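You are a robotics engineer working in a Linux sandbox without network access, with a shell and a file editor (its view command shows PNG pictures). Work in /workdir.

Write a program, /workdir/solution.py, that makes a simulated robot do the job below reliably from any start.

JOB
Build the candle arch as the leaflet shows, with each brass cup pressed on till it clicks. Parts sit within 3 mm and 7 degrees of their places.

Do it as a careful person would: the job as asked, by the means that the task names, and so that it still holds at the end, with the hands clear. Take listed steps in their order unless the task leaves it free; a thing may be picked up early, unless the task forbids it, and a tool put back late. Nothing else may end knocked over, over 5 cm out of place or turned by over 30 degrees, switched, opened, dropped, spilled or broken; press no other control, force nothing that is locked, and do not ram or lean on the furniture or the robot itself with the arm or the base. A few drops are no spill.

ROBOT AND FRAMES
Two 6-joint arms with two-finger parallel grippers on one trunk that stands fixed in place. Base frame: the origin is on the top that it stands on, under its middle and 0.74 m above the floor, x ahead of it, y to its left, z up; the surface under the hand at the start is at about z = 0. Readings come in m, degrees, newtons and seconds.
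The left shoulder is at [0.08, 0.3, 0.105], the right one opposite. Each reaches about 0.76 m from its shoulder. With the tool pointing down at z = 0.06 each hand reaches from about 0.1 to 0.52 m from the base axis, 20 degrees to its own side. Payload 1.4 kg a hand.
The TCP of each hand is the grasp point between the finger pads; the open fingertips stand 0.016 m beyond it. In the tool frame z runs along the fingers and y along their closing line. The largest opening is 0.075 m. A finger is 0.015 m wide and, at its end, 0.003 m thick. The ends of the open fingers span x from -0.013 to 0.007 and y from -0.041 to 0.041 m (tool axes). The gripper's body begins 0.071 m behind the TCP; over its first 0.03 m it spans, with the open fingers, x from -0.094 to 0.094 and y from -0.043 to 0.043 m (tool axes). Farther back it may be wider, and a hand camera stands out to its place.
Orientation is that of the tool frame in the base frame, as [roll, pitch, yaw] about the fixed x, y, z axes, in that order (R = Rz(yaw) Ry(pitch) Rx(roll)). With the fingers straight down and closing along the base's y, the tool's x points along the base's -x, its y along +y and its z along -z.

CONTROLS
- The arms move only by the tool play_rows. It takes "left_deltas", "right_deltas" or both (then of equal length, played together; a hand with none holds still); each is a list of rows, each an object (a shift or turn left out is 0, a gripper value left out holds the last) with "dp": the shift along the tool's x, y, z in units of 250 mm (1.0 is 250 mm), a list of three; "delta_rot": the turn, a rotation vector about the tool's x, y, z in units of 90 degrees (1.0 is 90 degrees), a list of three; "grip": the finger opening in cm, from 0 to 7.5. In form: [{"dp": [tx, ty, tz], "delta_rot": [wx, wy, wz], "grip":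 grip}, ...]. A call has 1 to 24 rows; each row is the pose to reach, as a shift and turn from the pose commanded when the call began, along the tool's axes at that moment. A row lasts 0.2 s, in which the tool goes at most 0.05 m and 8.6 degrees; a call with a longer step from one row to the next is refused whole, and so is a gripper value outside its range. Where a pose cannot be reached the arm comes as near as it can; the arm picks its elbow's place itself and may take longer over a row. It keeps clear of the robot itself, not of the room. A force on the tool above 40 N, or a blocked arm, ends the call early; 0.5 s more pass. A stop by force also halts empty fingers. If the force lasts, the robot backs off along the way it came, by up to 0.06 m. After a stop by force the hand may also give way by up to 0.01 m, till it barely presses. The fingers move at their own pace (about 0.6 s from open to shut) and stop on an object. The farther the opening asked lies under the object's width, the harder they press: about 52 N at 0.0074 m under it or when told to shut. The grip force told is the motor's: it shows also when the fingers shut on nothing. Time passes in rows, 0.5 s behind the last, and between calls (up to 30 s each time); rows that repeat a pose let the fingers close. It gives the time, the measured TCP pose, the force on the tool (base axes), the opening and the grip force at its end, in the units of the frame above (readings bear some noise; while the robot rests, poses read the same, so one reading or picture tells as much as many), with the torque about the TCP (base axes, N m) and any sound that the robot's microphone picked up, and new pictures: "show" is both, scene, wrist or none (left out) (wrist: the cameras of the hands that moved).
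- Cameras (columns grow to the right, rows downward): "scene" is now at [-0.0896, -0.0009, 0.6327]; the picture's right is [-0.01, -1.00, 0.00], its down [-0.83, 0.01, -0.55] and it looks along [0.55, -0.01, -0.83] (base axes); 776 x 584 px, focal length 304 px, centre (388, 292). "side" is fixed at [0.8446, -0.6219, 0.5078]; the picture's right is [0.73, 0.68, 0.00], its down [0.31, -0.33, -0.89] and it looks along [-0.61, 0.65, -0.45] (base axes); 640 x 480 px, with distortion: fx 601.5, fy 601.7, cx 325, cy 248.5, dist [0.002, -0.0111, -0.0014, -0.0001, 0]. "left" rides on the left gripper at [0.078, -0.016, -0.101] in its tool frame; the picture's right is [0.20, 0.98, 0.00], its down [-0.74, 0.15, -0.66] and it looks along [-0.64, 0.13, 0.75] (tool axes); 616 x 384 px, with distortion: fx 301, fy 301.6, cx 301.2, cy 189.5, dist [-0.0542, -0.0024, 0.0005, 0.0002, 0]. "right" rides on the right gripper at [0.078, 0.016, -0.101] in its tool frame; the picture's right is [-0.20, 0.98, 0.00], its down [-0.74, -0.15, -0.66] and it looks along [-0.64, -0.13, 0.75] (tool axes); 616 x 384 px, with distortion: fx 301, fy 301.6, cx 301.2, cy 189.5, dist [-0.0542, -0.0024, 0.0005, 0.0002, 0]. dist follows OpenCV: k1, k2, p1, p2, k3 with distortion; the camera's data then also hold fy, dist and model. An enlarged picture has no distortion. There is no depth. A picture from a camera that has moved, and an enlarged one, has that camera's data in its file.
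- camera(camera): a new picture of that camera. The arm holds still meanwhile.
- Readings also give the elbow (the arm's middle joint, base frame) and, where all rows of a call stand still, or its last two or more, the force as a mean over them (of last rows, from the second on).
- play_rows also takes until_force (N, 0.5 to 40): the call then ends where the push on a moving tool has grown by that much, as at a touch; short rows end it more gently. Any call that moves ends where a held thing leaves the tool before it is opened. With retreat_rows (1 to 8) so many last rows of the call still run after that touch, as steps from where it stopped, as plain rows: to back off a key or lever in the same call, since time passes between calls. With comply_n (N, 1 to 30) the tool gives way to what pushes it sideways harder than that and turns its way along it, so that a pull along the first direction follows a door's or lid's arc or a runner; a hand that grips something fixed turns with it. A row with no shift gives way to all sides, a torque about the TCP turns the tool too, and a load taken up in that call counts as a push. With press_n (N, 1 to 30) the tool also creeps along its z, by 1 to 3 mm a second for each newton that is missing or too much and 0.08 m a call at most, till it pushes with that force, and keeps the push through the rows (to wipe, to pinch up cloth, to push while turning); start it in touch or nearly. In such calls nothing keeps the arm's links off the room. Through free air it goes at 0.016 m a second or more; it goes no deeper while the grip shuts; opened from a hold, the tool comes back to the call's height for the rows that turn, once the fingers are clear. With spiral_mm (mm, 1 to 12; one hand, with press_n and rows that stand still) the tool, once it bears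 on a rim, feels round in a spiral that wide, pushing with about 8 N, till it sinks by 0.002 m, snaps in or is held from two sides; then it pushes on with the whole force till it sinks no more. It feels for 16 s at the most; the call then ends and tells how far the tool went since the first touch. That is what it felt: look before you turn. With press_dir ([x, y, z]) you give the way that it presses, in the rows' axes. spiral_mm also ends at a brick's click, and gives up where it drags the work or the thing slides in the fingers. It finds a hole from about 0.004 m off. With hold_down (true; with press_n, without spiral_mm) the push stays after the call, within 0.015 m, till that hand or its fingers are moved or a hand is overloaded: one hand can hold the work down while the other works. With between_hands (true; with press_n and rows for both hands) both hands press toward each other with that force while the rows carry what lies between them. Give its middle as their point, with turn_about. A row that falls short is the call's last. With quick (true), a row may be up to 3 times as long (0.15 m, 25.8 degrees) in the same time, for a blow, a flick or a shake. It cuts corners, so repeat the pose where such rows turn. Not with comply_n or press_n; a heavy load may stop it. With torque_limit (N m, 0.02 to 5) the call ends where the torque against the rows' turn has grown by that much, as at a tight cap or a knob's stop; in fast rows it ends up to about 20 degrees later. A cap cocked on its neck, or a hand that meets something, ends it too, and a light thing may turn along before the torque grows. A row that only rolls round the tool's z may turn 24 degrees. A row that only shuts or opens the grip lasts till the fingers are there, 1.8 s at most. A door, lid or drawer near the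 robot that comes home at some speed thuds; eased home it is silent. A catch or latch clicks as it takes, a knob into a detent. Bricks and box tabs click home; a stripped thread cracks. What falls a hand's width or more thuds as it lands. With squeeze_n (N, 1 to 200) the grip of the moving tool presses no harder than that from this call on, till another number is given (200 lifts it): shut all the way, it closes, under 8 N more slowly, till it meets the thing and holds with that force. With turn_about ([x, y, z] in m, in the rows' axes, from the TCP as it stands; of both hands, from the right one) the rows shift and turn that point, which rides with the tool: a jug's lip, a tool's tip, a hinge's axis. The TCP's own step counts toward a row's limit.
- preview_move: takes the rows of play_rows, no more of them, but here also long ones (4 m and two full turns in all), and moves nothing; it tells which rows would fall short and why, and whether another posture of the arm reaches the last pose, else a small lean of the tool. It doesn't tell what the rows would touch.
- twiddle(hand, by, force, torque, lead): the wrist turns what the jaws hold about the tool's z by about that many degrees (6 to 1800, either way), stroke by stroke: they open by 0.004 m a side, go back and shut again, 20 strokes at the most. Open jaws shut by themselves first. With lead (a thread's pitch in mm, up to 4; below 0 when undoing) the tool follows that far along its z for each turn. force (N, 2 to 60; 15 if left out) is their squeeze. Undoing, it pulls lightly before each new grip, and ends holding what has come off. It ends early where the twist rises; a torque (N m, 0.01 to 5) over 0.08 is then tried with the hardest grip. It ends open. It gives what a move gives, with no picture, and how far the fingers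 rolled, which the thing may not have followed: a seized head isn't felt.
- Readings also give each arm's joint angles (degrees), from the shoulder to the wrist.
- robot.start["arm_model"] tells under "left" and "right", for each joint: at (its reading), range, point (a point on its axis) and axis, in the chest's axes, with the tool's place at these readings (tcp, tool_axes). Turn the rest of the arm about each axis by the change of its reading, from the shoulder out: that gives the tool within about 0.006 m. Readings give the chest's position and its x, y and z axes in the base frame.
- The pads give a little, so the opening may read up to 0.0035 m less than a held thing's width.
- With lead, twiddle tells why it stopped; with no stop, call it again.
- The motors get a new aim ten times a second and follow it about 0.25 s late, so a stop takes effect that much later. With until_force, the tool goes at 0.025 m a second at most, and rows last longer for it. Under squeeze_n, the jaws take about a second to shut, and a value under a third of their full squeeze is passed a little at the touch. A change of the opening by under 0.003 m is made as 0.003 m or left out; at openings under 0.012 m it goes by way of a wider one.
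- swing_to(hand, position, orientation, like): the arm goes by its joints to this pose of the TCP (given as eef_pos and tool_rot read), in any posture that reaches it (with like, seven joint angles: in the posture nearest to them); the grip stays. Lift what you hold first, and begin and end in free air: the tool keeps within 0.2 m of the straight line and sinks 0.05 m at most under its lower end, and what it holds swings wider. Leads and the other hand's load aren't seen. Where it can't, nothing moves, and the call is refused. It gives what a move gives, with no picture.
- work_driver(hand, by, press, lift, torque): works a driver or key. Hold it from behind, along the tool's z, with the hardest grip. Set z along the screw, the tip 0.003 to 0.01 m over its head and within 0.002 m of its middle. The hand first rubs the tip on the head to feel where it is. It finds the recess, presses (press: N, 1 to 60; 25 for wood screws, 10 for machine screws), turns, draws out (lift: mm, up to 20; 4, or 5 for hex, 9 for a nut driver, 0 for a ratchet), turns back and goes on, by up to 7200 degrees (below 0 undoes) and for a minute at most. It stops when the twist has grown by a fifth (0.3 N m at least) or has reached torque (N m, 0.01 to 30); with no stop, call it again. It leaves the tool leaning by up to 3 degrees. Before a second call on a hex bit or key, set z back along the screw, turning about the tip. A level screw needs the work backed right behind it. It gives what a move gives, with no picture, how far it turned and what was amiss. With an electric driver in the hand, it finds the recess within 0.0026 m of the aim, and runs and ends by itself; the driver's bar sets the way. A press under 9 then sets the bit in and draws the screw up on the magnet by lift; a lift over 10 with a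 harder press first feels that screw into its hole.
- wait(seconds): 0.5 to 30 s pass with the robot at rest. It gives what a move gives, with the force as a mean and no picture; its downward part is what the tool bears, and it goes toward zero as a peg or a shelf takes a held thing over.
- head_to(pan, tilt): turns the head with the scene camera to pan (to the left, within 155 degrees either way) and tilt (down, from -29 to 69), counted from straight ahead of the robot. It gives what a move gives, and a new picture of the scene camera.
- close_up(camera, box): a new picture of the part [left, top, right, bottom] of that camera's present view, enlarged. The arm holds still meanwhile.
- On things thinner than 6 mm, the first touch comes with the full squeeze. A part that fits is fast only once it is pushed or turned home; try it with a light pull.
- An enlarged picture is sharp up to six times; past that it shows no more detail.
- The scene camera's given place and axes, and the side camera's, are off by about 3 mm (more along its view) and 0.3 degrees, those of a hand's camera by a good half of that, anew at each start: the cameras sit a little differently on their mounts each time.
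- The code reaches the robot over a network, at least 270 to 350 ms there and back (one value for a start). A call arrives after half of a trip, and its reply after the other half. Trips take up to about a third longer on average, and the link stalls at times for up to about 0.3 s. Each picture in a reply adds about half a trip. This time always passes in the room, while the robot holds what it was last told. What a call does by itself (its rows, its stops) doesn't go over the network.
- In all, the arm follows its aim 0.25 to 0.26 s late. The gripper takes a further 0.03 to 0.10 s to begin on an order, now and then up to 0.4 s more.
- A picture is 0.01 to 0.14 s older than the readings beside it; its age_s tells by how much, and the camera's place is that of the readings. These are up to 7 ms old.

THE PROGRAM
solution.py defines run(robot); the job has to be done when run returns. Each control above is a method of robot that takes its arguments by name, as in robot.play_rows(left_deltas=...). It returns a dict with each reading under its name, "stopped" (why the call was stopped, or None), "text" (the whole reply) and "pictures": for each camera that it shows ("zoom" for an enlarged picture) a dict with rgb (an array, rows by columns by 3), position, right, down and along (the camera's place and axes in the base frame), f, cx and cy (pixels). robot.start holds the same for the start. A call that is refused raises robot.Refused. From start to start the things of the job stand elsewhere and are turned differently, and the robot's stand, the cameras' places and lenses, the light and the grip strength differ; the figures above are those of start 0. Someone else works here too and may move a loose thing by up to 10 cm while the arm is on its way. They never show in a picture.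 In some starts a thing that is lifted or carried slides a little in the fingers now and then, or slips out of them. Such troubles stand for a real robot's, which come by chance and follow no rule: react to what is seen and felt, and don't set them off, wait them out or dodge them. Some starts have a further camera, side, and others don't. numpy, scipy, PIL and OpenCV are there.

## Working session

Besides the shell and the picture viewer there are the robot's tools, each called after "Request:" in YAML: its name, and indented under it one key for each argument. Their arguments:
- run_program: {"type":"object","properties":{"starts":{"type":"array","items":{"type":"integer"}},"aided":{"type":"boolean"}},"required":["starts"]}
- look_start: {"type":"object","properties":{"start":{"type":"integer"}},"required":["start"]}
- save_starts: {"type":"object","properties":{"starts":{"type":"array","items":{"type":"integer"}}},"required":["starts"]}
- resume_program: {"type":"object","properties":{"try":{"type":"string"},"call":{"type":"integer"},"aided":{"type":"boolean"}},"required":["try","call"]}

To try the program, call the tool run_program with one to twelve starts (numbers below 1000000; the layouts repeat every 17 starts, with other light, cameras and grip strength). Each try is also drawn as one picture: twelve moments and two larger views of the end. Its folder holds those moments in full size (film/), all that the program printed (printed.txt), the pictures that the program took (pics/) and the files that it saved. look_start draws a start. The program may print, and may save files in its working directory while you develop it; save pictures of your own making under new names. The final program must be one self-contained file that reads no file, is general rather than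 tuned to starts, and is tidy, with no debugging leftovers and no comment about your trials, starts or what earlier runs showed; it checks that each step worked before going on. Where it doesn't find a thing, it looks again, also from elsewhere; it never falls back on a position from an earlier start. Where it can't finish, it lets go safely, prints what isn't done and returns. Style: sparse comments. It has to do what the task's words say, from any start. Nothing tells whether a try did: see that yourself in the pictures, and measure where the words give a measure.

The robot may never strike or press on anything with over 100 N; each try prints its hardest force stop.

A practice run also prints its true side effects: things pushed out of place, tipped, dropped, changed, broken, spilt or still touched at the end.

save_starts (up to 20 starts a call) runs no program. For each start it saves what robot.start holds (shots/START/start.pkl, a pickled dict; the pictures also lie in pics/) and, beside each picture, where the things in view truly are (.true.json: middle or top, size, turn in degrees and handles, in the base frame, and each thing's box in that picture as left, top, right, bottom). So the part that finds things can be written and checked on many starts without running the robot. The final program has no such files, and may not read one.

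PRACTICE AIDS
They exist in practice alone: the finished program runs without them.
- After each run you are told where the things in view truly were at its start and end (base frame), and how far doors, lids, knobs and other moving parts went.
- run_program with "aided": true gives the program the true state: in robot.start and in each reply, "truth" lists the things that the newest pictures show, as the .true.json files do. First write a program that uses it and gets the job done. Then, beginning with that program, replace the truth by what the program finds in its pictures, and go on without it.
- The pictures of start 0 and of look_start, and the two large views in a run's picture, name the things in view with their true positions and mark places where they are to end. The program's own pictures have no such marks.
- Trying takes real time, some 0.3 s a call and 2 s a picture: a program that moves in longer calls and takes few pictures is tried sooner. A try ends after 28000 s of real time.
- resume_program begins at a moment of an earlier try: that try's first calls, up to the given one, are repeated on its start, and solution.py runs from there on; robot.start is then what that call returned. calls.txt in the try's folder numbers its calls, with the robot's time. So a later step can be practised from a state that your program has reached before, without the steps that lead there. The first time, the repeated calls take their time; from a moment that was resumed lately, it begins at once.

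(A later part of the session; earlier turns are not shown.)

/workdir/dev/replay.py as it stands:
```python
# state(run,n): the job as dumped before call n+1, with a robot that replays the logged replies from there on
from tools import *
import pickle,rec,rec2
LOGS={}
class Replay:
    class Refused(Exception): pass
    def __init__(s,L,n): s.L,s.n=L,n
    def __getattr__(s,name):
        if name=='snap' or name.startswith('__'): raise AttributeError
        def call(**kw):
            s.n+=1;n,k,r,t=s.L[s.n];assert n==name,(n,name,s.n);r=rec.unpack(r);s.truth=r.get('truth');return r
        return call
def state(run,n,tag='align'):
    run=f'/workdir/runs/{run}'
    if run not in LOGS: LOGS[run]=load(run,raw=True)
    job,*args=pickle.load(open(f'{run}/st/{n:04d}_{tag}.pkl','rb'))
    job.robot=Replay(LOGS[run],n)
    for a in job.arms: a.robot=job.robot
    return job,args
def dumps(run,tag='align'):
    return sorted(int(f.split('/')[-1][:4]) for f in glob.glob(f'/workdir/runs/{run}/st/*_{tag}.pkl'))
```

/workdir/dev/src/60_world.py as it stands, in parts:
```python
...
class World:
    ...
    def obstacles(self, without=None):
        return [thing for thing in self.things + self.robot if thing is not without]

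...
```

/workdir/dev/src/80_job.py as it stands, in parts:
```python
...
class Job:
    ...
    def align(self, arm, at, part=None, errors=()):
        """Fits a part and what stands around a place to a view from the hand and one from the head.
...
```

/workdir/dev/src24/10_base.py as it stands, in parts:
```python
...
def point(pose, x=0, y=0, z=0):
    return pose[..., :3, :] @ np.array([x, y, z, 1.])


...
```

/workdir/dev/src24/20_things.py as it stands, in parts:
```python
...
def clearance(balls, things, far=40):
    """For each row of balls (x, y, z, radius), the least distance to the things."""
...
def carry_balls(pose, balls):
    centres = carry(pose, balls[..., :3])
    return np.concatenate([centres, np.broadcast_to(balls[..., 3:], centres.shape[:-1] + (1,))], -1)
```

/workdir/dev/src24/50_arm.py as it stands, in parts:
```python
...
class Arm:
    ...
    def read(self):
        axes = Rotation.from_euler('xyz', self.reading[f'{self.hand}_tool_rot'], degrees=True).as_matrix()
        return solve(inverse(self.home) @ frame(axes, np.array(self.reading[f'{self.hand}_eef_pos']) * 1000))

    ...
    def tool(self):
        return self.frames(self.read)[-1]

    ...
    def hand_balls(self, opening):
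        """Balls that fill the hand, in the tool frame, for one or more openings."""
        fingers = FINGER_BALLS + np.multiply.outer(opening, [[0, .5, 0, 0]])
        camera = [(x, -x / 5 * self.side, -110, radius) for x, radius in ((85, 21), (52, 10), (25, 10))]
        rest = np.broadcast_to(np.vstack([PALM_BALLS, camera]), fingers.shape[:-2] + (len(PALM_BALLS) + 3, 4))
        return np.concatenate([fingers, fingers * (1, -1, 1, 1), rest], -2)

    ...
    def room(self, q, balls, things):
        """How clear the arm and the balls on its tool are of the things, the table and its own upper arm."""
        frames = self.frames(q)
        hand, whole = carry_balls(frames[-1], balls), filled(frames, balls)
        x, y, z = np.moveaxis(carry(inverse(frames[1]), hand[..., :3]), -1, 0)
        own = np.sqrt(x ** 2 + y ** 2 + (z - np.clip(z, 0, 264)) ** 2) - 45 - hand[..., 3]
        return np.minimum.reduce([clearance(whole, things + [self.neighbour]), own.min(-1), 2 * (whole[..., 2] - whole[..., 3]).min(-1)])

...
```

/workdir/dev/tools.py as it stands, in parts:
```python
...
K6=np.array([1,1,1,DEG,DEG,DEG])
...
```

View /workdir/runs/041_start283/film.png

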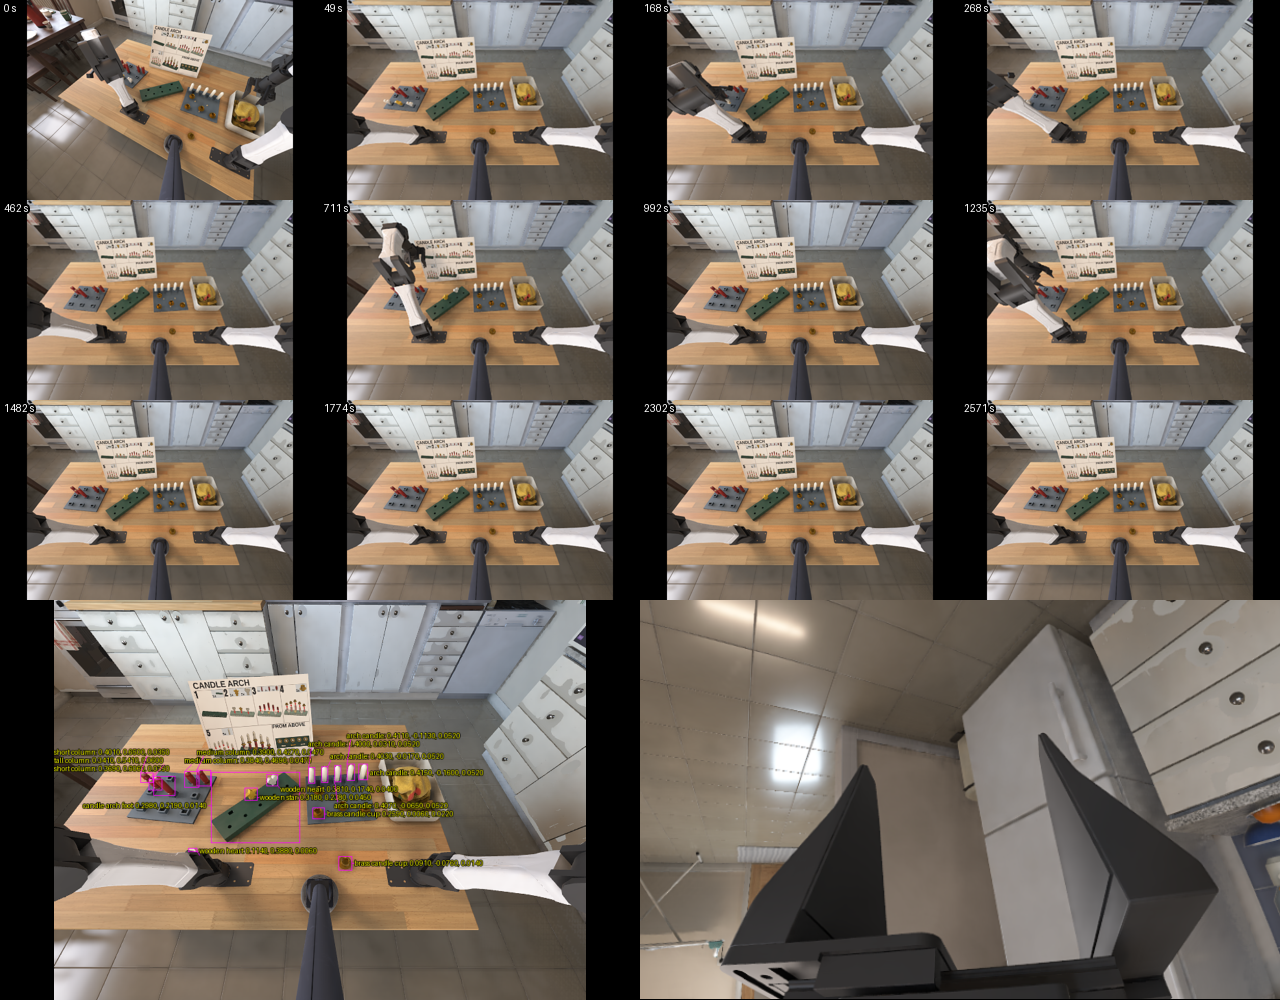

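```bash
cd /workdir; grep -l "left the fingers" runs/0[2-4]*/printed.txt | while read f; do echo $f: $(grep -c "left the fingers" $f) $(grep -c "TEST DROP" $f) $(tail -1 $f | cut -c1-60); done; ls -d runs/0[2-4]*_start* | wc -l; cat dev/src/70_plan.py
```

```text
runs/021_start139/printed.txt: 1 0 c584 Not done: placing a heart, placing a short column, plac
runs/021_start149/printed.txt: 2 0 c1114 Not done: placing a star, placing a heart, placing a h
runs/021_start150/printed.txt: 6 0 c957 Not done: placing a star, placing a heart, placing a he
runs/022_start154/printed.txt: 2 0 arch.Trouble: the short column left the fingers
runs/032_start188/printed.txt: 1 0 c622 The candle arch is built.
runs/034_start209/printed.txt: 1 0 The candle arch is built.
runs/034_start212/printed.txt: 1 0 The candle arch is built.
runs/037_start254/printed.txt: 1 0 The candle arch is built.
runs/038_start258/printed.txt: 2 0 The candle arch is built.
runs/041_start275/printed.txt: 2 2 c728 The candle arch is built.
runs/041_start277/printed.txt: 5 5 c905 Not done: placing a short column, placing a medium colu
runs/041_start278/printed.txt: 9 7 c1102 Not done: placing a cup, placing a candle, placing a c
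runs/041_start283/printed.txt: 1 1 c743 Not done: placing a heart, placing a short column, plac
runs/041_start286/printed.txt: 2 2 c674 The candle arch is built.
88
# ---------------------------------------------------------------- planning

LIFT, SPARE, RELAY = 42, 12, 12


class Grasps:
    """The ways to hold a shape: poses of the tool in the part's frame, each for any of the shape's spins."""

    def __init__(self, world, arms, shape):
        choice, tilt, depth = grid(range(len(shape.grips)), np.arange(-172.5, 181, 7.5) * DEG, (10, 13))
        height, width, spin = np.array(shape.grips, float)[choice].T
        pinch = shift(z=height) @ turn(Z, spin * DEG)
        tool = pinch @ turn(Y, -tilt) @ DOWN @ shift(1, 0, -depth)
        part = [Thing(shape, np.eye(4))]
        balls = carry_balls(tool, arms[0].hand_balls(width + SPARE))
        fits = (clearance(balls, part) > 1.5) & (clearance(balls[:, 2 * len(FINGER_BALLS):], part) > 8)
        self.world, self.arms, self.shape = world, arms, shape
        self.pinch, self.tool, self.width = pinch[fits], tool[fits], width[fits]
        self.cost = (.7 * choice + 5 * (spin > 0) + .5 * (depth > 10) + (np.sin(tilt) / .6) ** 2)[fits]
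        self.back = np.maximum(35, shape.height - height + 24)[fits]

    def only(self, tool, width, back):
        self.tool, self.width, self.back, self.cost = tool[None], np.array([width]), np.array([back]), np.zeros(1)

    def table(self, pose, part=None, care=1):
        """For each arm and grasp of a part at this pose: the cost, and the tool's pose at the best spin.

        `care` weighs a short, steady reach and a clear view for the head camera.
        """
        tools = pose @ self.shape.spins @ self.tool[:, None]
        costs = np.array([self.costs(arm, tools, self.world.obstacles(part), care) for arm in self.arms])
        return costs.min(2) + self.cost / 2, tools[np.arange(len(tools)), costs.argmin(2)]

    def costs(self, arm, tools, things, care):
        costs = np.full(tools.shape[:2], np.inf)
        g, s = np.nonzero(tools[..., 2, 2] < -.3)
        keep = arm.margin(arm.angles(tools[g, s])) > 1.5
        g, s = g[keep], s[keep]
        tool, back = tools[g, s], self.back[g]
        q = arm.angles(np.array([tool, tool @ shift(z=-back / 2), tool @ shift(z=-back), raised(tool, LIFT / 2), raised(tool, LIFT)]))
        margin = arm.margin(q).min(0)
        keep = margin > 1
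        if keep.any():
            g, s, q, margin, tool = g[keep], s[keep], q[:, keep], margin[keep], tool[keep]
            room = np.minimum(arm.room(q[:3], arm.hand_balls(self.width[g] + SPARE / 2), things).min(0),
                              arm.room(q[3:], arm.hand_balls(self.width[g]), things).min(0))
            cost = 6 / margin + .6 * (q[0, :, 4] ** 2 + q[0, :, 5] ** 2 / 2) + (tool[:, 2, 1] / .3) ** 2
            cost += (np.maximum(0, abs(q[..., 2]).max(0) / DEG - 42) / 9) ** 2 + (np.maximum(0, 11 - room) / 2) ** 2
            cost += care * (2.5 * arm.screens(q[0]) + (outreach(q[0]) / 430) ** 4)
            for failed in arm.failures:
                cost += 5 * np.exp(-(offset(tool, failed) ** 2 / np.repeat([20, 20 * DEG], 3) ** 2).sum(1))
            costs[g, s] = np.where(room > -2, cost, np.inf)
        return costs


class Planner:
    """Finds how to bring a part to a pose, if need be by putting it down and gripping anew. With no pose, any free spot will do."""

    def __init__(self, grasps, goal):
        self.grasps, self.world = grasps, grasps.world
        self.seat = None if goal is None else grasps.table(goal, care=5 if grasps.shape is CUP else 1)
        self.stops, self.rests = [], list(grasps.shape.rests)
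        if goal is None:
            self.widen()

    def free_spots(self):
        spots = np.column_stack(grid(np.arange(150, 480, 20.), np.arange(-440, 441, 20.), [20], [0]))
        room = clearance(spots[:, None], self.world.obstacles(), 75) - abs(spots[:, 1]) / 25
        chosen = []
        for k in np.argsort(-room):
            if room[k] > 25 and len(chosen) < 10 and all(norm(spots[k] - spot) > 70 for spot in chosen):
                chosen.append(spots[k])
        return chosen

    def widen(self):
        """Adds the places where the part could be put down in one more way."""
        shape, tilt = self.grasps.shape, self.rests.pop(0)
        yaws = np.arange(8 if tilt else 4 if len(shape.spins) == 2 else 1) * 45 * DEG
        for x, y, _, _ in self.free_spots():
            self.stops += map(self.grasps.table, self.world.resting(shape, np.array([(x, y, yaw, tilt, 0) for yaw in yaws])))

    def onward(self):
        """For each arm and grasp: what is left to pay, and the stop to go to next, or -1 for the goal."""
        stops = np.reshape([costs for costs, _ in self.stops], (-1, 2, len(self.grasps.cost)))
        if self.seat is None:
            return stops.min(0), stops.argmin(0)
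        left = direct = self.seat[0]
        for _ in range(3):
            options = np.concatenate([[direct], stops + (stops + left).min((1, 2), keepdims=True) + RELAY])
            left = options.min(0)
        return left, options.argmin(0) - 1

    def best(self, first):
        """Given the cost of starting with each (part, arm, grasp): the best of them, and where it takes the part."""
        while True:
            left, stop = self.onward()
            total = first + left
            if not self.rests or total.min() < (4 if self.stops else 1.5) * RELAY:
                break
            self.widen()
        if not np.isfinite(total.min()):
            raise Trouble(f'there is no way to bring a {self.grasps.shape.name} to its place')
        part, a, g = np.unravel_index(total.argmin(), total.shape)
        print('plan', self.grasps.shape.name, self.grasps.arms[a].hand, g, 'cost', total.min().round(1), 'relay' if stop[a, g] >= 0 else 'direct')  #dbg
        _, tools = self.stops[stop[a, g]] if stop[a, g] >= 0 else self.seat
        return part, a, g, stop[a, g] < 0, tools[a, g] @ inverse(self.grasps.tool[g])


def hoisted(q, angle):
    """The arm drawn up about its shoulder."""
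    q = q - (0, angle, 0, 0, 0, 0)
    q[3] = max(q[3], min(q[3] + angle, 80 * DEG))
    return q


def overhead(q):
    return np.array([q[0], -10 * DEG, 0, 75 * DEG, 0, 0])


def legs(*corners):
    return np.vstack([np.linspace(a, b, count) for a, b, count in zip(corners, corners[1:], (10, 36, 10))])


def travel(arm, goal, things, anyway=False):
    """Takes the arm to the joint angles over all things, slowly where it is near them. Tells whether there was a free way."""
    arm.rebase()
    balls = arm.hand_balls(arm.gap)
    if arm.load:
        balls = np.vstack([balls, carry_balls(arm.in_hand, arm.load.shape.balls)])
    ups, downs = ([hoisted(q, angle * DEG) for angle in (0, 6, 13, 22, 35)] + [overhead(q)] for q in (arm.goal, goal))
    paths = np.array([legs(arm.goal, up, down, goal) for up in ups for down in downs])
    room, tools = arm.room(paths, balls, things), arm.frames(paths)[-1]
    at, low = tools[..., :3, 3], carry(tools, balls[:, :3])[..., 2].min(-1)
    away = [at - at[:, :1], at - at[:, -1:]]
    wanted = np.minimum(30, np.minimum(room[:, :1] + norm(away[0]) / 5, room[:, -1:] + norm(away[1]) / 5))
    height = np.minimum(125, np.minimum(low[:, :1] + norm(away[0][..., :2]), low[:, -1:] + norm(away[1][..., :2])))
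    cost = (wanted - room).max(1) + (height - low).max(1) / 8 + abs(np.diff(paths, axis=1)).sum((1, 2))
    cost += 100 * (arm.margin(paths).min(1) < min(0, arm.margin(arm.goal), arm.margin(goal)) - .1)
    k = cost.argmin()
    if room[k].min() < 8: print('    travel', arm.hand, k, room[k, [0, -1]].round(), room[k].min().round(), cost[k].round(1))  #dbg
    if room[k].min() < min(3, room[k, 0], room[k, -1]) - 3 and not anyway:
        return False
    arm.play(arm.paced(paths[k], np.clip(1.1 * room[k, 1:], 12, 40)))
    return True
```

```bash
cd /workdir; grep -v "    fit \|filled\|review \|fixture " runs/041_start278/dbg.txt | awk -F' ' '{n=substr($1,2)+0; if(n>=800)print}' | cut -c1-230 | head -120
```

```text
c800     [fit c800] 
c800 seize cup [ 373.1 -115.9   96.7] moved [ 0.3 -0.2  0.3] share [0.69, 0.59] q [ 29.  20. -15.  78.  -5.  17.] open 12.0
c804   gap 24.2 miss [-0.9 -0.1 -0.8] force [-1.6 -1.4  0.7]
c805   press 12 [ 0.3 -0.3 -1.3] [-1.5 -0.4 11.8]
c806   !! snap None
c806   press 18 [ 0.1 -0.9 -2.9] [-1.8  0.  18. ]
c810 plan cup right 25 cost 3.4 direct
c813   near 0.58 [ 0.7 -0.1 -0.2 -0.2  0.   0. ] far 0.6 [ 0.9 -0.4 -0.5 -0.6 -0.2  0. ]
c813     [fit c813] true-est [-0.2 -0.6  0.4] tilt 0 est 0
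c813 seize cup [ 234.3 -353.1   13.6] moved [ 0.6  0.  -0.1] share [0.61, 0.53] q [-12. -18.  42.  63. -12.  48.] open 12.0
c817   gap 24.4 miss [ 0.4  0.2 -0.4] force [0.2 0.4 1.3]
c819 Trying: TEST DROP cup [ 282. -304.  164.]
c820   !! thud None
c821 Trying again: the cup left the fingers.
c829    BEST cup [ 349.2 -233.3   96.2] 0 [(0.07, -57.5, 0), (0.06, -60.3, 0)] 2
c829    BEST cup [ 359.3 -173.7  122.2] 1 [(0.08, -54.7, 1), (0.06, -61.7, 0)] 2
c829    BEST cup [ 321.  -169.4   44.4] 113 [(0.2, -1.6, 113), (0.21, -2.2, 113), (0.16, -3.1, 42), (0.12, -5.2, 72)] 7
c829    BEST cup [ 324.3 -167.1   45.7] 48 [(0.31, 1.5, 48), (0.29, 0.8, 106), (0.23, -0.1, 82), (0.08, -0.1, 59)] 27
c829    BEST cup [ 388.4 -316.3   16.9] 23 [(0.59, 12.7, 23), (0.56, 12.1, 37), (0.59, 11.7, 32), (0.72, 10.7, 49)] 18
c829    BEST cup [ 385.1 -318.8   19.6] 24 [(0.6, 11.6, 24), (0.58, 9.5, 180), (0.55, 9.5, 27), (0.64, 9.2, 42)] 22
c829 search: missing ['cup'] looks at [[321.0, -169.0, 44.0], [388.0, -316.0, 17.0]]
c837    BEST cup [ 350.5 -233.5   96.2] 0 [(0.07, -126.9, 0), (0.07, -131.3, 0)] 2
c837    BEST cup [ 358.8 -174.8  122.2] 1 [(0.09, -86.9, 1), (0.07, -92.5, 1)] 2
c837    BEST cup [ 388.8 -322.3   17.5] 128 [(0.46, 18.3, 128), (0.46, 18.3, 128), (0.46, 17.6, 128), (0.38, 12.7, 113)] 26
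c837    BEST cup [ 371.9 -173.2   44.9] 75 [(0.09, -10.9, 75), (0.11, -11.5, 72)] 2
c837    BEST cup [ 343.5 -292.4   68.9] 31 [(0.64, 33.5, 31), (0.61, 31.2, 34), (0.56, 26.8, 39), (0.52, 25.4, 40)] 19
c837 search: missing ['cup'] looks at [[372.0, -173.0, 45.0], [344.0, -292.0, 69.0]]
c845    BEST cup [ 351.  -233.6   96.2] 0 [(0.09, -139.3, 0), (0.08, -146.6, 0)] 2
c845    BEST cup [ 358.9 -173.4  122.4] 1 [(0.08, -134.6, 1), (0.07, -144.9, 1)] 2
c845    BEST cup [ 401.8 -322.2   16.4] 113 [(0.59, 81.6, 113), (0.59, 67.2, 112), (0.34, 12.2, 48), (0.33, 11.0, 0)] 7
c845    BEST cup [ 368.  -174.5   48.2] 94 [(0.08, -18.9, 94), (0.08, -22.0, 93)] 2
c845 search: missing ['cup'] looks at [[150.0, -480.0, 15.0], [420.0, -480.0, 15.0], [150.0, -240.0, 15.0], [420.0, -240.0, 15.0], [150.0, 0.0, 15.0], [420.0, 0.0, 15.0], [150.0, 240.0, 15.0], [420.0, 240.0, 15.0], [150.0, 480.0, 
c861    BEST cup [ 351.  -233.6   96.2] 0 [(0.09, -141.3, 0), (0.08, -150.3, 0)] 2
c861    BEST cup [ 358.9 -174.   122.3] 1 [(0.08, -143.8, 1), (0.06, -154.4, 1)] 2
c861    BEST cup [ 401.9 -322.1   16.4] 113 [(0.6, 100.5, 113), (0.6, 82.8, 112), (0.32, 9.6, 0), (0.37, 2.9, 77)] 7
c861    BEST cup [ 366.2 -174.8   48.4] 70 [(0.07, -24.8, 70), (0.06, -27.7, 71)] 2
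c861 search: missing ['cup'] looks at []
c861 plan cup right 15 cost 3.7 direct
c865   near 0.52 [ 0.9 -0.7  0.  -0.1 -0.1  0. ] far 0.48 [ 1.  -0.7 -0.  -0.2 -0.5  0. ]
c865     [fit c865] 
c865 seize cup [ 176.8 -468.2   13.7] moved [ 0.9 -0.1  0.1] share [0.61, 0.34] q [-78.   1.  35.  71.  21.  62.] open 12.0
c869   gap 24.4 miss [ 0.2 -0.5  0.3] force [ 0.4 -0.4  0.3]
c873   near 0.63 [ 1.3 -0.   0.6 -0.3  1.6  0. ] far 0.63 [ 1.3  0.   0.5 -0.3  2.1  0. ]
c873     [fit c873] 
c873 aim cup share [[0.63, 0.62], [0.0, 0.8], [0.88, 0.93]] hold [ 1.1 -0.1  0.5 -0.2  1.1  0. ] foot [ 0.1 -0. ] at [ 0.  -1.6 44.7] q [ -7.   0.  14.  77.  22. 102.]
c877   near 0.63 [-0.   0.  -0.1 -0.1  0.2  0. ] far 0.64 [-0.   0.  -0.1 -0.1  0.2  0. ]
c877     [fit c877] 
c877 aim cup share [[0.62, 0.54], [0.0, 0.84], [0.92, 0.93]] hold [-0.1 -0.  -0.4 -0.  -0.2  0. ] foot [0.5 0.2] at [ 0.6 -0.3 15.9] q [ -6.   1.  19.  71.  20. 104.]
c878   above [ 0.1 -0.5  9.6] [ 0.1 -0.3  0.5]
c879   lowered 1 3.5 False [ 0.2 -0.5  2.4] [-0.1  0.4  1. ]
c884   near 0.65 [ 0.1 -0.3  2.2  0.2  0.1  0. ] far 0.63 [ 0.1 -0.4  2.2  0.2 -0.   0. ]
c884     [fit c884] 
c884   left [0.62, 0.63] 0.0 [ 0.  -0.1  2.1  0.2  0.2  0. ] foot [0.2 0.1]
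c888     [fit c888] 
c888 seize cup [ 350.4 -233.2   97.4] moved [-0.1 -0.7  1.2] share [0.51, 0.61] q [ -3.  -6.  19.  64.  33. -58.] open 12.0
c892   gap 24.4 miss [ 0.9  0.  -0.4] force [ 0.7 -0.5  1.1]
c893   press 12 [ 0.3 -1.  -1.5] [-1.2 -0.1 12.7]
c894   !! snap None
c894   press 18 [-0.1 -0.6 -3.4] [-1.4 -0.8 16.2]
c898 Trying again: a cup cannot be found.
c906    BEST cup [ 359.3 -173.8  122.2] 1 [(0.08, -55.3, 1), (0.05, -64.9, 0)] 2
c906    BEST cup [ 387.4 -316.7   17.4] 51 [(0.69, 10.3, 51), (0.61, 9.5, 48), (0.66, 9.0, 51), (0.57, 8.7, 113)] 6
c906    BEST cup [ 390.  -318.6   17.3] 31 [(0.6, 13.6, 31), (0.59, 12.0, 34), (0.55, 11.8, 113), (0.55, 10.3, 24)] 13
c906    BEST cup [ 317.5 -165.4   48.5] 81 [(0.43, 23.9, 81), (0.42, 22.7, 85), (0.43, 22.7, 84), (0.39, 16.9, 83)] 27
c906    BEST cup [ 325.9 -164.8   42.9] 57 [(0.35, 1.2, 57), (0.29, 0.5, 56), (0.28, 0.4, 45), (0.26, 0.0, 68)] 27
c906 search: missing ['cup'] looks at [[387.0, -317.0, 17.0], [317.0, -165.0, 48.0]]
c914    BEST cup [ 358.8 -174.7  122.2] 1 [(0.09, -88.4, 1), (0.06, -99.4, 1)] 2
c914    BEST cup [ 401.7 -322.3   16.5] 113 [(0.59, 57.3, 113), (0.59, 48.3, 113), (0.39, 12.4, 77), (0.34, 8.1, 48)] 7
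c914    BEST cup [ 364.2 -174.5   46.1] 99 [(0.11, -14.5, 99), (0.09, -15.0, 89)] 2
c914    BEST cup [ 340.6 -292.1   71.5] 11 [(0.65, 42.6, 11), (0.57, 24.2, 37), (0.49, 14.0, 53)] 3
c914 search: missing ['cup'] looks at [[364.0, -175.0, 46.0], [341.0, -292.0, 71.0]]
c922    BEST cup [ 359.1 -174.1  122.2] 1 [(0.07, -139.9, 1), (0.06, -146.1, 1)] 2
c922    BEST cup [ 401.6 -321.9   16.8] 113 [(0.6, 85.3, 113), (0.61, 72.7, 111), (0.6, 72.1, 111), (0.31, 3.7, 0)] 7
c922    BEST cup [ 366.6 -174.7   47.1] 91 [(0.11, -15.9, 91), (0.09, -20.8, 91)] 2
c922 search: missing ['cup'] looks at [[150.0, -480.0, 15.0], [420.0, -480.0, 15.0], [150.0, -240.0, 15.0], [420.0, -240.0, 15.0], [150.0, 0.0, 15.0], [420.0, 0.0, 15.0], [150.0, 240.0, 15.0], [420.0, 240.0, 15.0], [150.0, 480.0, 
c938    BEST cup [ 362.1 -174.   128.4] 0 [(0.06, -138.8, 0), (0.06, -145.7, 1)] 2
c938    BEST cup [ 401.6 -321.9   16.9] 112 [(0.62, 103.5, 112), (0.62, 89.1, 111), (0.34, 15.8, 0), (0.42, 10.4, 91)] 7
c938 search: missing [] looks at []
c938 plan cup right 51 cost 58.3 relay
c943   near 0.66 [-0.2  0.4  0.5 -0.3 -0.2  1.4] far 0.65 [-0.3  0.5  0.7 -0.2 -0.4  1.7]
c943     [fit c943] true-est [ 0.2 -1.3 -0.1] tilt 114 est 112
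c943 seize cup [ 401.8 -321.3   17.1] moved [0.1 0.6 0.3] share [0.66, 0.58] q [-12.  26.  -5.  75.  -0.  69.] open 12.0
c951   gap 23.7 miss [0.  0.1 1.8] force [-0.9  0.3 23.1]
c952     travel right 24 [ 7. 40.] 7.0 4.5
c956   near 0.18 [-1.   0.3  1.7  0.2 -0.5  0. ] far 0.7 [ 4.9 -0.2 -6.5 -0.4  0.1  0. ]
c956     [fit c956] true-est [ 0.1  0.4 -0.2] tilt 114 est 113
c958 put down [ 0.8  0.2  0.1  0.5 -0.5  0.6] [ 190. -312.   23.] 113 [-0.8 -0.4  0.6]
c963   near 0.4 [ 1.7  0.   1.1 -0.6  1.3  3. ] far 0.73 [ 6.   0.5  0.5 -0.3  2.7  6.3]
c963     [fit c963] true-est [ 0.  0. -1.] tilt 114 est 113
c963   left [0.71, 0.72] 0.0 [ 5.6  0.4  0.6 -0.2  2.2  6.4] foot [-0.3 -0.9]
c963 plan cup right 40 cost 6.6 direct
c966   near 0.62 [ 0.2  1.5  0.2 -0.1 -0.1  0.7] far 0.63 [ 0.1  1.6  0.5 -0.3 -0.7  0.9]
c966     [fit c966] true-est [-0.6  0.3 -0.9] tilt 114 est 113
c966 seize cup [ 193.9 -297.7   17.9] moved [-0.2  1.9 -0. ] share [0.63, 0.7] q [ 53.  17.  39.  80. -29. -36.] open 12.0
c968 Trying again: the fingers met something on the way to the cup.
c972   !! None stopped in row 18 (right hand): the arm was blocked; the commanded pose is now the measured one
c972 Trying again: the right arm was stopped: stopped in row 18 (right hand): the arm was blocked; the commanded pose is now the measured one.
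c977 search: missing [] looks at []
c977 plan cup right 40 cost 11.5 direct
c981   near 0.58 [ 0.2  0.7 -0.2 -0.2 -0.1 -0.2] far 0.57 [ 0.3  0.7 -0.3 -0.4 -0.8  0.4]
c981     [fit c981] true-est [-0.6  0.3 -0.9] tilt 114 est 114
c981 seize cup [ 194.3 -297.8   17.9] moved [ 0.1  1.3 -0. ] share [0.6, 0.68] q [ 54.  16.  38.  79. -29. -36.] open 12.0
c983 Trying again: the fingers met something on the way to the cup.
c991 search: missing [] looks at []
c991 plan cup right 40 cost 17.5 direct
c995   near 0.65 [ 0.3  0.7 -0.2 -0.2 -0.   0.1] far 0.63 [ 0.2  0.6 -0.2 -0.5 -0.4 -0. ]
c995     [fit c995] true-est [-0.3  0.4 -1. ] tilt 114 est 114
c995 seize cup [ 194.5 -298.    18. ] moved [0.3 1.2 0.1] share [0.63, 0.7] q [ 53.  16.  37.  81. -29. -37.] open 12.0
c997 Trying again: the fingers met something on the way to the cup.
c1005 search: missing [] looks at []
c1005 plan cup right 40 cost 23.0 direct
c1009   near 0.61 [ 0.1  0.6 -0.1 -0.3 -0.1 -0.3] far 0.61 [-0.   0.5  0.2 -1.2 -1.  -0.4]
c1009     [fit c1009] true-est [-0.1  0.4 -1.1] tilt 114 est 114
c1009 seize cup [ 194.3 -298.2   18.1] moved [0.2 1.  0.1] share [0.61, 0.7] q [ 54.  16.  38.  81. -29. -36.] open 12.0
c1011 Trying again: the fingers met something on the way to the cup.
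c1019 search: missing [] looks at []
c1019 plan cup right 40 cost 30.0 direct
c1023   near 0.58 [ 0.2  0.5 -0.2 -0.3 -0.1 -0.3] far 0.56 [ 0.3  0.3 -0.5 -0.5 -0.5 -0.4]
c1023     [fit c1023] true-est [-0.5  0.3 -1.1] tilt 114 est 114
c1023 seize cup [ 194.3 -298.    18.1] moved [ 0.2  1.2 -0. ] share [0.59, 0.68] q [ 54.  17.  38.  80. -30. -36.] open 12.0
```

```bash
cd /workdir/dev; cat calls.py; python3 calls.py 041_start278 963 972 | cut -c1-420; cat src/50_arm.py
```

```text
from tools import *
def show(run,a,b):
    L=load('/workdir/runs/'+run,raw=True);prev={}
    for i in range(a,b+1):
        n,k,r,t=L[i]
        if not isinstance(r,dict): print(i,n,r);continue
        if n!='play_rows': print(i,n,k);continue
        h='left' if 'left_deltas' in k else 'right';side=1 if h=='left' else -1;rows=k[h+'_deltas']
        pose=frame(Rotation.from_euler('xyz',r[h+'_tool_rot'],degrees=True).as_matrix(),np.array(r[h+'_eef_pos'])*1000)
        print(i,h,len(rows),'d',(pose[:3,:3]@np.array(rows[-1]['dp'])*250).round(1),'tcp',point(pose).round(1),'q',(solve(inverse(shift(60,300*side))@pose)/DEG).round(1),'F',r[h+'_wrist_force'],'gap',r[h+'_finger_gap'],k.get('until_force',''),(r['stopped'] or '')[:60],r.get('heard',''),[l for l in r['text'].splitlines() if 'short' in l or 'reach' in l][:1])
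if __name__=='__main__': show(sys.argv[1],int(sys.argv[2]),int(sys.argv[3]))
963 close_up {'camera': 'scene', 'box': [457, 285, 601, 393]}
964 right 11 d [ -1.5   9.7 -19.6] tcp [ 210.7 -271.9   70.2] q [ 53.   16.6  38.6  79.9 -29.  -36.5] F [0.6, -0.7, 0.6] gap 0.0384    []
965 camera {'camera': 'right'}
966 close_up {'camera': 'scene', 'box': [457, 283, 601, 392]}
967 right 1 d [-0.4  5.4 -4.6] tcp [ 210.6 -267.3   64.5] q [ 53.7  17.1  38.4  78.6 -28.3 -36.4] F [0.4, -1.9, 0.3] gap 0.0384    []
968 right 6 d [  1.6 -21.1 -20.6] tcp [ 212.  -283.    47.6] q [ 51.1  17.4  43.   72.5 -30.3 -38.8] F [0.1, -1.0, 2.7] gap 0.0384 16 stopped in row 6 (right hand): the force on the tool changed  []
969 wait {'seconds': 1.5}
970 right 4 d [ 0.3 -0.3 41.1] tcp [ 213.4 -282.5   86.7] q [ 50.9  11.   39.4  82.1 -30.4 -39.1] F [0.4, 0.4, -1.8] gap 0.0384    []
971 right 24 d [ -63.3  221.9 -212.7] tcp [ 126.1 -523.2  268.4] q [-61.8 -16.8  -2.4  81.2 -12.5 -15.4] F [0.6, 0.9, -2.1] gap 0.0384    []
972 right 18 d [ -72.5  306.  -118.8] tcp [-206.5 -563.8  249.5] q [-136.    14.8  -30.5   79.2    1.8   -0.6] F [0.5, 0.9, -1.1] gap 0.0384  stopped in row 18 (right hand): the arm was blocked; the com  []
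# ---------------------------------------------------------------- arms

OPEN = 75
GAIN = np.array([1, 1, 1, 1, .985, 1])
STIFFNESS = np.array([330, 300, 350, 28, 15, 15]) * 1000
SLACK = np.array([.03, .08, .06, .15, .16, .16]) * DEG
FINGER_BALLS = np.array([(x, thick / 2, z, thick / 2) for z, thick, back, count in (
    (14.5, 3, -7, 3), (7, 3.6, -12, 3), (-1, 4.6, -19, 3), (-10, 6.5, -27, 3), (-21, 10, -37, 3), (-33, 15, -49, 3), (-50, 22, -65, 3))
    for x in np.linspace(7 - thick / 2, back + thick / 2, count)])
FINGER_ENDS = (7, 0, 15.5), (-5, 0, 15.5)
PALM_BALLS = np.array([(x, y, -83, 18) for x in (-80, -56, -32, -8) for y in (-29, 0, 29)] + [(-44, 0, -125, 34)])
LIMB_BALLS = ((1, [(0, 0, 264, 50)]), (2, [(60, 0, 60, 42), (150, 0, 60, 38), (245, 0, 60, 44)]), (4, [(0, 0, 0, 40), (0, 0, 52, 38)]))


def filled(frames, hand):
    """The balls on an arm's tool and those in its limbs."""
    return np.concatenate([carry_balls(frames[j], np.array(balls, float)) for j, balls in ((-1, hand), *LIMB_BALLS)], -2)


def camera_pose(picture):
    return frame(np.c_[picture['right'], picture['down'], picture['along']], np.array(picture['position']) * 1000)


class Posture(Body):
    """The tool of an arm at one reading."""

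    def __init__(self, arm):
        super().__init__(None, Unknown(*np.array([.1, .12, .12, .25, .2, .15]) * DEG), arm.stand)
        self.read, self.zero, self.known_for = arm.read, arm.zero, None

    @property
    def local(self):
        q = self.read * GAIN + self.zero.value + self.error.value
        if not np.array_equal(q, self.known_for):
            self.known_for, self.base = q, chain(q)[-1]
        return self.base

    @property
    def unknowns(self):
        return [self.zero] + super().unknowns


class Arm:
    """One arm. Its angles q are as read; its poses are corrected by what the pictures have told."""

    def __init__(self, robot, hand, side):
        self.robot, self.hand, self.side, self.reading = robot, hand, side, robot.start
        self.home = shift(60, 300 * side)
        self.stand = Body(nudged(self.home, (0, 0, 0, 0, -DEG, 0)), Unknown(12, 2.5, 2, .25 * DEG, .5 * DEG, .05 * DEG))
        self.zero = Unknown(*np.array([.4, .7, .4, 2.8, 1.5, 3.2]) * DEG)
        self.mount = wobble(1.8, 1.8, .15, .15)
        self.eye = inverse(self.home @ chain(self.read)[-1]) @ camera_pose(robot.start['pictures'][hand])
        self.head = point(camera_pose(robot.start['pictures']['scene']))
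        self.goal, self.slack, self.push = self.read, np.zeros(6), np.zeros(6)
        self.posture, self.opening = Posture(self), OPEN
        self.load = self.hold = self.width = self.back = None
        self.clicked, self.failures = False, []
        self.parked = np.array([135 * side, 15, -30, 80, 0, 0]) * DEG
        self.neighbour = Thing(UPPER_ARM, shift(60, -300 * side) @ chain(self.parked * (-1, 1, 1, 1, 1, 1))[1])

    @property
    def read(self):
        axes = Rotation.from_euler('xyz', self.reading[f'{self.hand}_tool_rot'], degrees=True).as_matrix()
        return solve(inverse(self.home) @ frame(axes, np.array(self.reading[f'{self.hand}_eef_pos']) * 1000))

    @property
    def gap(self):
        return self.reading[f'{self.hand}_finger_gap'] * 1000

    @property
    def force(self):
        return np.array(self.reading[f'{self.hand}_wrist_force'])

    @property
    def tool(self):
        return self.frames(self.read)[-1]

    @property
    def in_hand(self):
        return inverse(self.posture.pose) @ self.load.pose

    @property
    def fingers(self):
        return [Thing(finger, shift(y=side * self.gap / 2), parent=self.posture) for side, finger in FINGERS.items()]

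    @property
    def body(self):
        frames = self.frames(self.read)
        limbs = (UPPER_ARM, 1), (FOREARM, 2), (WRIST, 4), (PALM, 6), (CAMERAS[self.side], 6)
        return [Thing(shape, frames[j]) for shape, j in limbs] + [Thing(f.shape, frames[6] @ f.base) for f in self.fingers]

    def frames(self, q):
        stand = self.stand.pose
        return [stand @ f for f in chain(q * GAIN + self.zero.value + self.posture.error.value)]

    def angles(self, tool):
        return (solve(inverse(self.stand.pose) @ tool) - self.zero.value - self.posture.error.value) / GAIN

    def margin(self, q):
        """Degrees to the nearest joint limit, or to where the wrist comes over the shoulder."""
        spare = np.minimum(q + np.minimum(self.zero.value, 0) - LIMITS[0], LIMITS[1] - q - np.maximum(self.zero.value, 0))
        return np.nan_to_num(np.minimum(spare.min(-1) / DEG, (outreach(q) - 60) / 5), nan=-90)

    def hand_balls(self, opening):
        """Balls that fill the hand, in the tool frame, for one or more openings."""
        fingers = FINGER_BALLS + np.multiply.outer(opening, [[0, .5, 0, 0]])
        camera = [(x, -x / 5 * self.side, -110, radius) for x, radius in ((85, 21), (52, 10), (25, 10))]
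        rest = np.broadcast_to(np.vstack([PALM_BALLS, camera]), fingers.shape[:-2] + (len(PALM_BALLS) + 3, 4))
        return np.concatenate([fingers, fingers * (1, -1, 1, 1), rest], -2)

    def screens(self, q):
        """From 0 to 1: how far the arm hides its fingers from the head camera."""
        frames = self.frames(q)
        balls, at = filled(frames, PALM_BALLS), point(frames[-1])[..., None, :]
        return ramp((norm(np.cross(balls[..., :3] - at, unit(self.head - at))) - balls[..., 3]).min(-1), 25, 0)

    def room(self, q, balls, things):
        """How clear the arm and the balls on its tool are of the things, the table and its own upper arm."""
        frames = self.frames(q)
        hand, whole = carry_balls(frames[-1], balls), filled(frames, balls)
        x, y, z = np.moveaxis(carry(inverse(frames[1]), hand[..., :3]), -1, 0)
        own = np.sqrt(x ** 2 + y ** 2 + (z - np.clip(z, 0, 264)) ** 2) - 45 - hand[..., 3]
        return np.minimum.reduce([clearance(whole, things + [self.neighbour]), own.min(-1), 2 * (whole[..., 2] - whole[..., 3]).min(-1)])

    def rows(self, goals, last_push):
        """Rows to the goals, each a little beyond, to overcome the joints' friction."""
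        back, rows = inverse(chain(self.goal + self.slack + self.push)[-1]), []
        for goal, push in zip(goals, np.linspace(self.push, last_push, len(goals) + 1)[1:]):
            self.slack = np.clip(self.slack + 10 * (goal - self.goal), -SLACK, SLACK)
            self.goal, self.push = goal, push
            step = offset(np.eye(4), back @ chain(goal + self.slack + push)[-1])
            rows.append({'dp': (step[:3] / 250).tolist(), 'delta_rot': (step[3:] / (90 * DEG)).tolist(), 'grip': self.opening / 10})
        return rows

    def play(self, goals, push=np.zeros(6), until_force=None):
        """Moves through the goals. Tells whether a touch that was asked for ended the move."""
        options = {'until_force': until_force} if until_force else {}
        for k in range(0, len(goals), 24):
            try:
                self.reading = self.robot.play_rows(**{f'{self.hand}_deltas': self.rows(goals[k:k + 24], push)}, **options)
            except self.robot.Refused as why:
                self.rebase()
                raise Trouble(f'a move was refused: {why}')
            stopped = self.reading['stopped']
            self.clicked |= any(sound in self.reading.get('heard', '') for sound in ('snap', 'click'))
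            if self.reading.get('heard') or stopped and 'as was asked' not in stopped: print('  !!', self.reading.get('heard'), stopped)  #dbg
            if stopped:
                self.rebase()
            if self.load and self.gap < self.width - 6:
                raise Trouble(f'the {self.load.shape.name} left the fingers')
            if stopped and not until_force:
                raise Trouble(f'the {self.hand} arm was stopped: {stopped}')
            if stopped:
                return True
        return False

    def rebase(self):
        """Takes the reading for the commanded pose, as holds in free air and after a stop."""
        self.goal, self.push = self.read, np.zeros(6)

    def paced(self, fine, pace=42):
        """Picks goals from a fine path, at most `pace` mm apart."""
        poses = chain(fine)[-1]
        step = offset(poses[:-1], poses[1:])
        spent = np.r_[0, np.cumsum(np.maximum(norm(step[:, :3]) / pace, norm(step[:, 3:]) / (7 * DEG)) + 1e-9)]
        marks = np.linspace(0, spent[-1], int(np.ceil(spent[-1])) + 1)[1:]
        return np.column_stack([np.interp(marks, spent, angle) for angle in fine.T])

    def glide(self, tool, pace=12, until_force=None):
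        """Moves the tool in a straight line."""
        start = self.frames(self.goal)[-1]
        fine = self.angles(np.array([nudged(start, share * offset(start, tool)) for share in np.linspace(0, 1, 12)]))
        if self.margin(fine[-1]) < -1 or np.isnan(fine).any():
            raise Trouble('a pose is out of reach')
        return self.play(self.paced(fine, pace), until_force=until_force)

    def settle(self, tool, within=.8):
        """Brings the tool to a pose in free air, correcting what the soft joints leave over."""
        for share in (1, 1, .7, .6, .6):
            self.rebase()
            self.glide(nudged(self.tool, share * offset(self.tool, tool)))
            miss = offset(self.tool, tool)
            if norm(miss[:2]) < within and abs(miss[2]) < 1.5 * within:
                return
        if norm(miss[:3]) > 5:
            raise Trouble(f'the {self.hand} hand does not get to its place')

    def rise(self, height):
        """Lifts the tool, as far as the joints allow."""
        self.rebase()
        tools = raised(self.tool, np.arange(5, height + 1, 5.))
        tools = tools[np.logical_and.accumulate(self.margin(self.angles(tools)) > -.5)]
        if len(tools):
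            self.glide(tools[-1])

    def grip(self, opening):
        self.opening = min(opening, OPEN)
        try:
            self.play([self.goal] * 2)
        except Trouble:
            # A stop by force halts the fingers too.
            self.play([self.goal] * 2)

    def press(self, force, at):
        """Presses down at a point, by leading each joint as far as it will give."""
        push = jacobian(self.frames(self.goal), at)[2] * -force / STIFFNESS
        self.play([self.goal] * (2 + int(abs(push - self.push).max() / DEG)), push)

    def look(self):
        picture = self.robot.camera(camera=self.hand)['pictures'][self.hand]
        if not np.array_equal(self.posture.read, self.read):
            self.posture = Posture(self)
        if self.load:
            self.hold.parent.parent = self.posture
        return View(picture, self.eye, self.mount, self.posture, self.fingers + [Thing(PALM, np.eye(4), parent=self.posture)])
```

View /workdir/runs/041_start278/fit_c966.jpg

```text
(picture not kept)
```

```bash
cd /workdir/dev; export OMP_NUM_THREADS=1 OPENBLAS_NUM_THREADS=1; ls ../runs/041_start278/st | tail -22 | tr '\n' ' '; cat > /tmp/a.py <<'E'
from replay import *
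job,args=state('041_start278',964)
arm,at,part,errs=args
fit=job.align(*args)
print('zero',arm.zero.value/DEG,'stand',arm.stand.error.value/K6)
L=job.robot.L
for n in (966,967,968,980,982,983):
    r=L[n][2]
    if 'right_eef_pos' not in r: continue
    arm.reading=r
    print(n,L[n][0],'tool',point(arm.tool),'z',arm.tool[:3,2],'x',arm.tool[:3,0],r['right_wrist_force'],r['right_wrist_torque'],r['stopped'])
    b=carry_balls(arm.tool,arm.hand_balls(arm.gap));k=np.argsort(b[:,2]-b[:,3])[:4];print('  low',[(arm.hand_balls(arm.gap)[i].round(),round(b[i,2]-b[i,3],1)) for i in k])
    print('  room',arm.room(arm.read[None],arm.hand_balls(arm.gap),job.world.obstacles(part)), 'part',clearance(b[None],[part]))
print(part.middle,L[968][2]['text'][:900])
E
PYTHONPATH=. python3 /tmp/a.py
```

```text
0954_align.pkl 0961_align.pkl 0964_align.pkl 0970_review.pkl 0973_review.pkl 0979_align.pkl 0985_review.pkl 0993_align.pkl 0999_review.pkl 1007_align.pkl 1013_review.pkl 1021_align.pkl 1028_review.pkl 1036_align.pkl 1042_review.pkl 1050_align.pkl 1060_align.pkl 1067_align.pkl 1073_align.pkl 1081_align.pkl 1091_align.pkl 1098_align.pkl Traceback (most recent call last):
  File "/tmp/a.py", line 1, in <module>
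    from replay import *
  File "/workdir/dev/replay.py", line 2, in <module>
    from tools import *
  File "/workdir/dev/tools.py", line 2, in <module>
    import numpy as np,cv2,json
ModuleNotFoundError: No module named 'cv2'
```

```bash
cd /workdir/dev; export OMP_NUM_THREADS=1 OPENBLAS_NUM_THREADS=1; echo $PYTHONPATH; cp /tmp/a.py t_a.py; python3 t_a.py
```

```text
  near 0.62 [ 0.2  1.5  0.2 -0.1 -0.1  0.7] far 0.62 [ 0.1  1.6  0.5 -0.3 -0.7  0.9]
zero [ 0.14  0.1  -0.15 -6.67  0.38  1.52] stand [-26.2   -1.19   0.27  -0.14   0.49   0.  ]
967 play_rows tool [ 189.89 -256.14   47.23] z [ 0.06 -0.71 -0.7 ] x [ 0.11 -0.69  0.72] [0.4, -1.9, 0.3] [-0.02, 0.06, 0.02] None
  low [(array([-80., -29., -83.,  18.]), np.float64(28.6)), (array([-80.,   0., -83.,  18.]), np.float64(29.8)), (array([ -6., -21.,  14.,   2.]), np.float64(30.9)), (array([-80.,  29., -83.,  18.]), np.float64(30.9))]
  room [40.] part [23.23]
968 play_rows tool [ 192.   -272.14   31.01] z [ 0.07 -0.71 -0.7 ] x [ 0.11 -0.69  0.72] [0.1, -1.0, 2.7] [0.2, -0.05, -0.04] stopped in row 6 (right hand): the force on the tool changed by as much as was asked; the commanded pose now lies on the row's line, as far along as the tool got
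  low [(array([-80., -29., -83.,  18.]), np.float64(12.4)), (array([-80.,   0., -83.,  18.]), np.float64(13.4)), (array([-80.,  29., -83.,  18.]), np.float64(14.4)), (array([ -6., -21.,  14.,   2.]), np.float64(14.8))]
  room [24.85] part [7.21]
982 play_rows tool [ 189.02 -256.     47.72] z [ 0.05 -0.72 -0.69] x [ 0.12 -0.68  0.72] [-0.2, -0.3, 0.0] [-0.02, 0.0, 0.04] None
  low [(array([-80., -29., -83.,  18.]), np.float64(27.9)), (array([-80.,   0., -83.,  18.]), np.float64(29.3)), (array([-80.,  29., -83.,  18.]), np.float64(30.7)), (array([-54., -30., -50.,  11.]), np.float64(30.8))]
  room [40.] part [23.03]
983 play_rows tool [ 189.89 -271.02   32.32] z [ 0.06 -0.72 -0.69] x [ 0.12 -0.68  0.72] [-0.7, -1.2, 0.0] [0.0, 0.04, 0.01] stopped in row 6 (right hand): the force on the tool changed by as much as was asked; the commanded pose now lies on the row's line, as far along as the tool got
  low [(array([-80., -29., -83.,  18.]), np.float64(12.7)), (array([-80.,   0., -83.,  18.]), np.float64(14.1)), (array([-80.,  29., -83.,  18.]), np.float64(15.5)), (array([-54., -30., -50.,  11.]), np.float64(15.6))]
  room [25.46] part [7.45]
[ 193.9  -297.74   17.95] time: 1974.7
left_eef_pos: [-0.2026, 0.5638, 0.2447]
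left_tool_rot: [-179.9, 25.1, -45.0]
left_wrist_force: [0.4, -0.2, 0.0]
left_wrist_torque: [-0.06, 0.03, -0.01]
left_finger_gap: 0.0745
left_grip_force: 0.1
left_joint angles: [-134.9, 15.0, 0.0, 60.1, 79.7, 89.9, 0.1]
left_elbow: [-0.0019, 0.3631, 0.3598]
right_eef_pos: [0.212, -0.283, 0.0476]
right_tool_rot: [167.7, -49.6, -72.2]
right_wrist_force: [0.1, -1.0, 2.7]
right_wrist_torque: [0.2, -0.05, -0.04]
right_finger_gap: 0.0384
right_grip_force: 0.2
right_joint angles: [51.2, 17.4, 0.0, 132.9, 72.5, 120.3, -38.8]
right_elbow: [0.1219, -0.2231, 0.3569]
right joints allow a turn about the tool's z of: [170.0, -80.0]
chest position: [0.0, 0.0, 0.105]
chest axes: [[1.0, 0.0, 0.0], [0.0, 1.0, 0.0], [0.0, 0.0, 1.0]]
head pan, tilt: [0.1, 57.0]
stopped in row 6 (right hand): the force on the tool changed by as much as was asked; the comman
```

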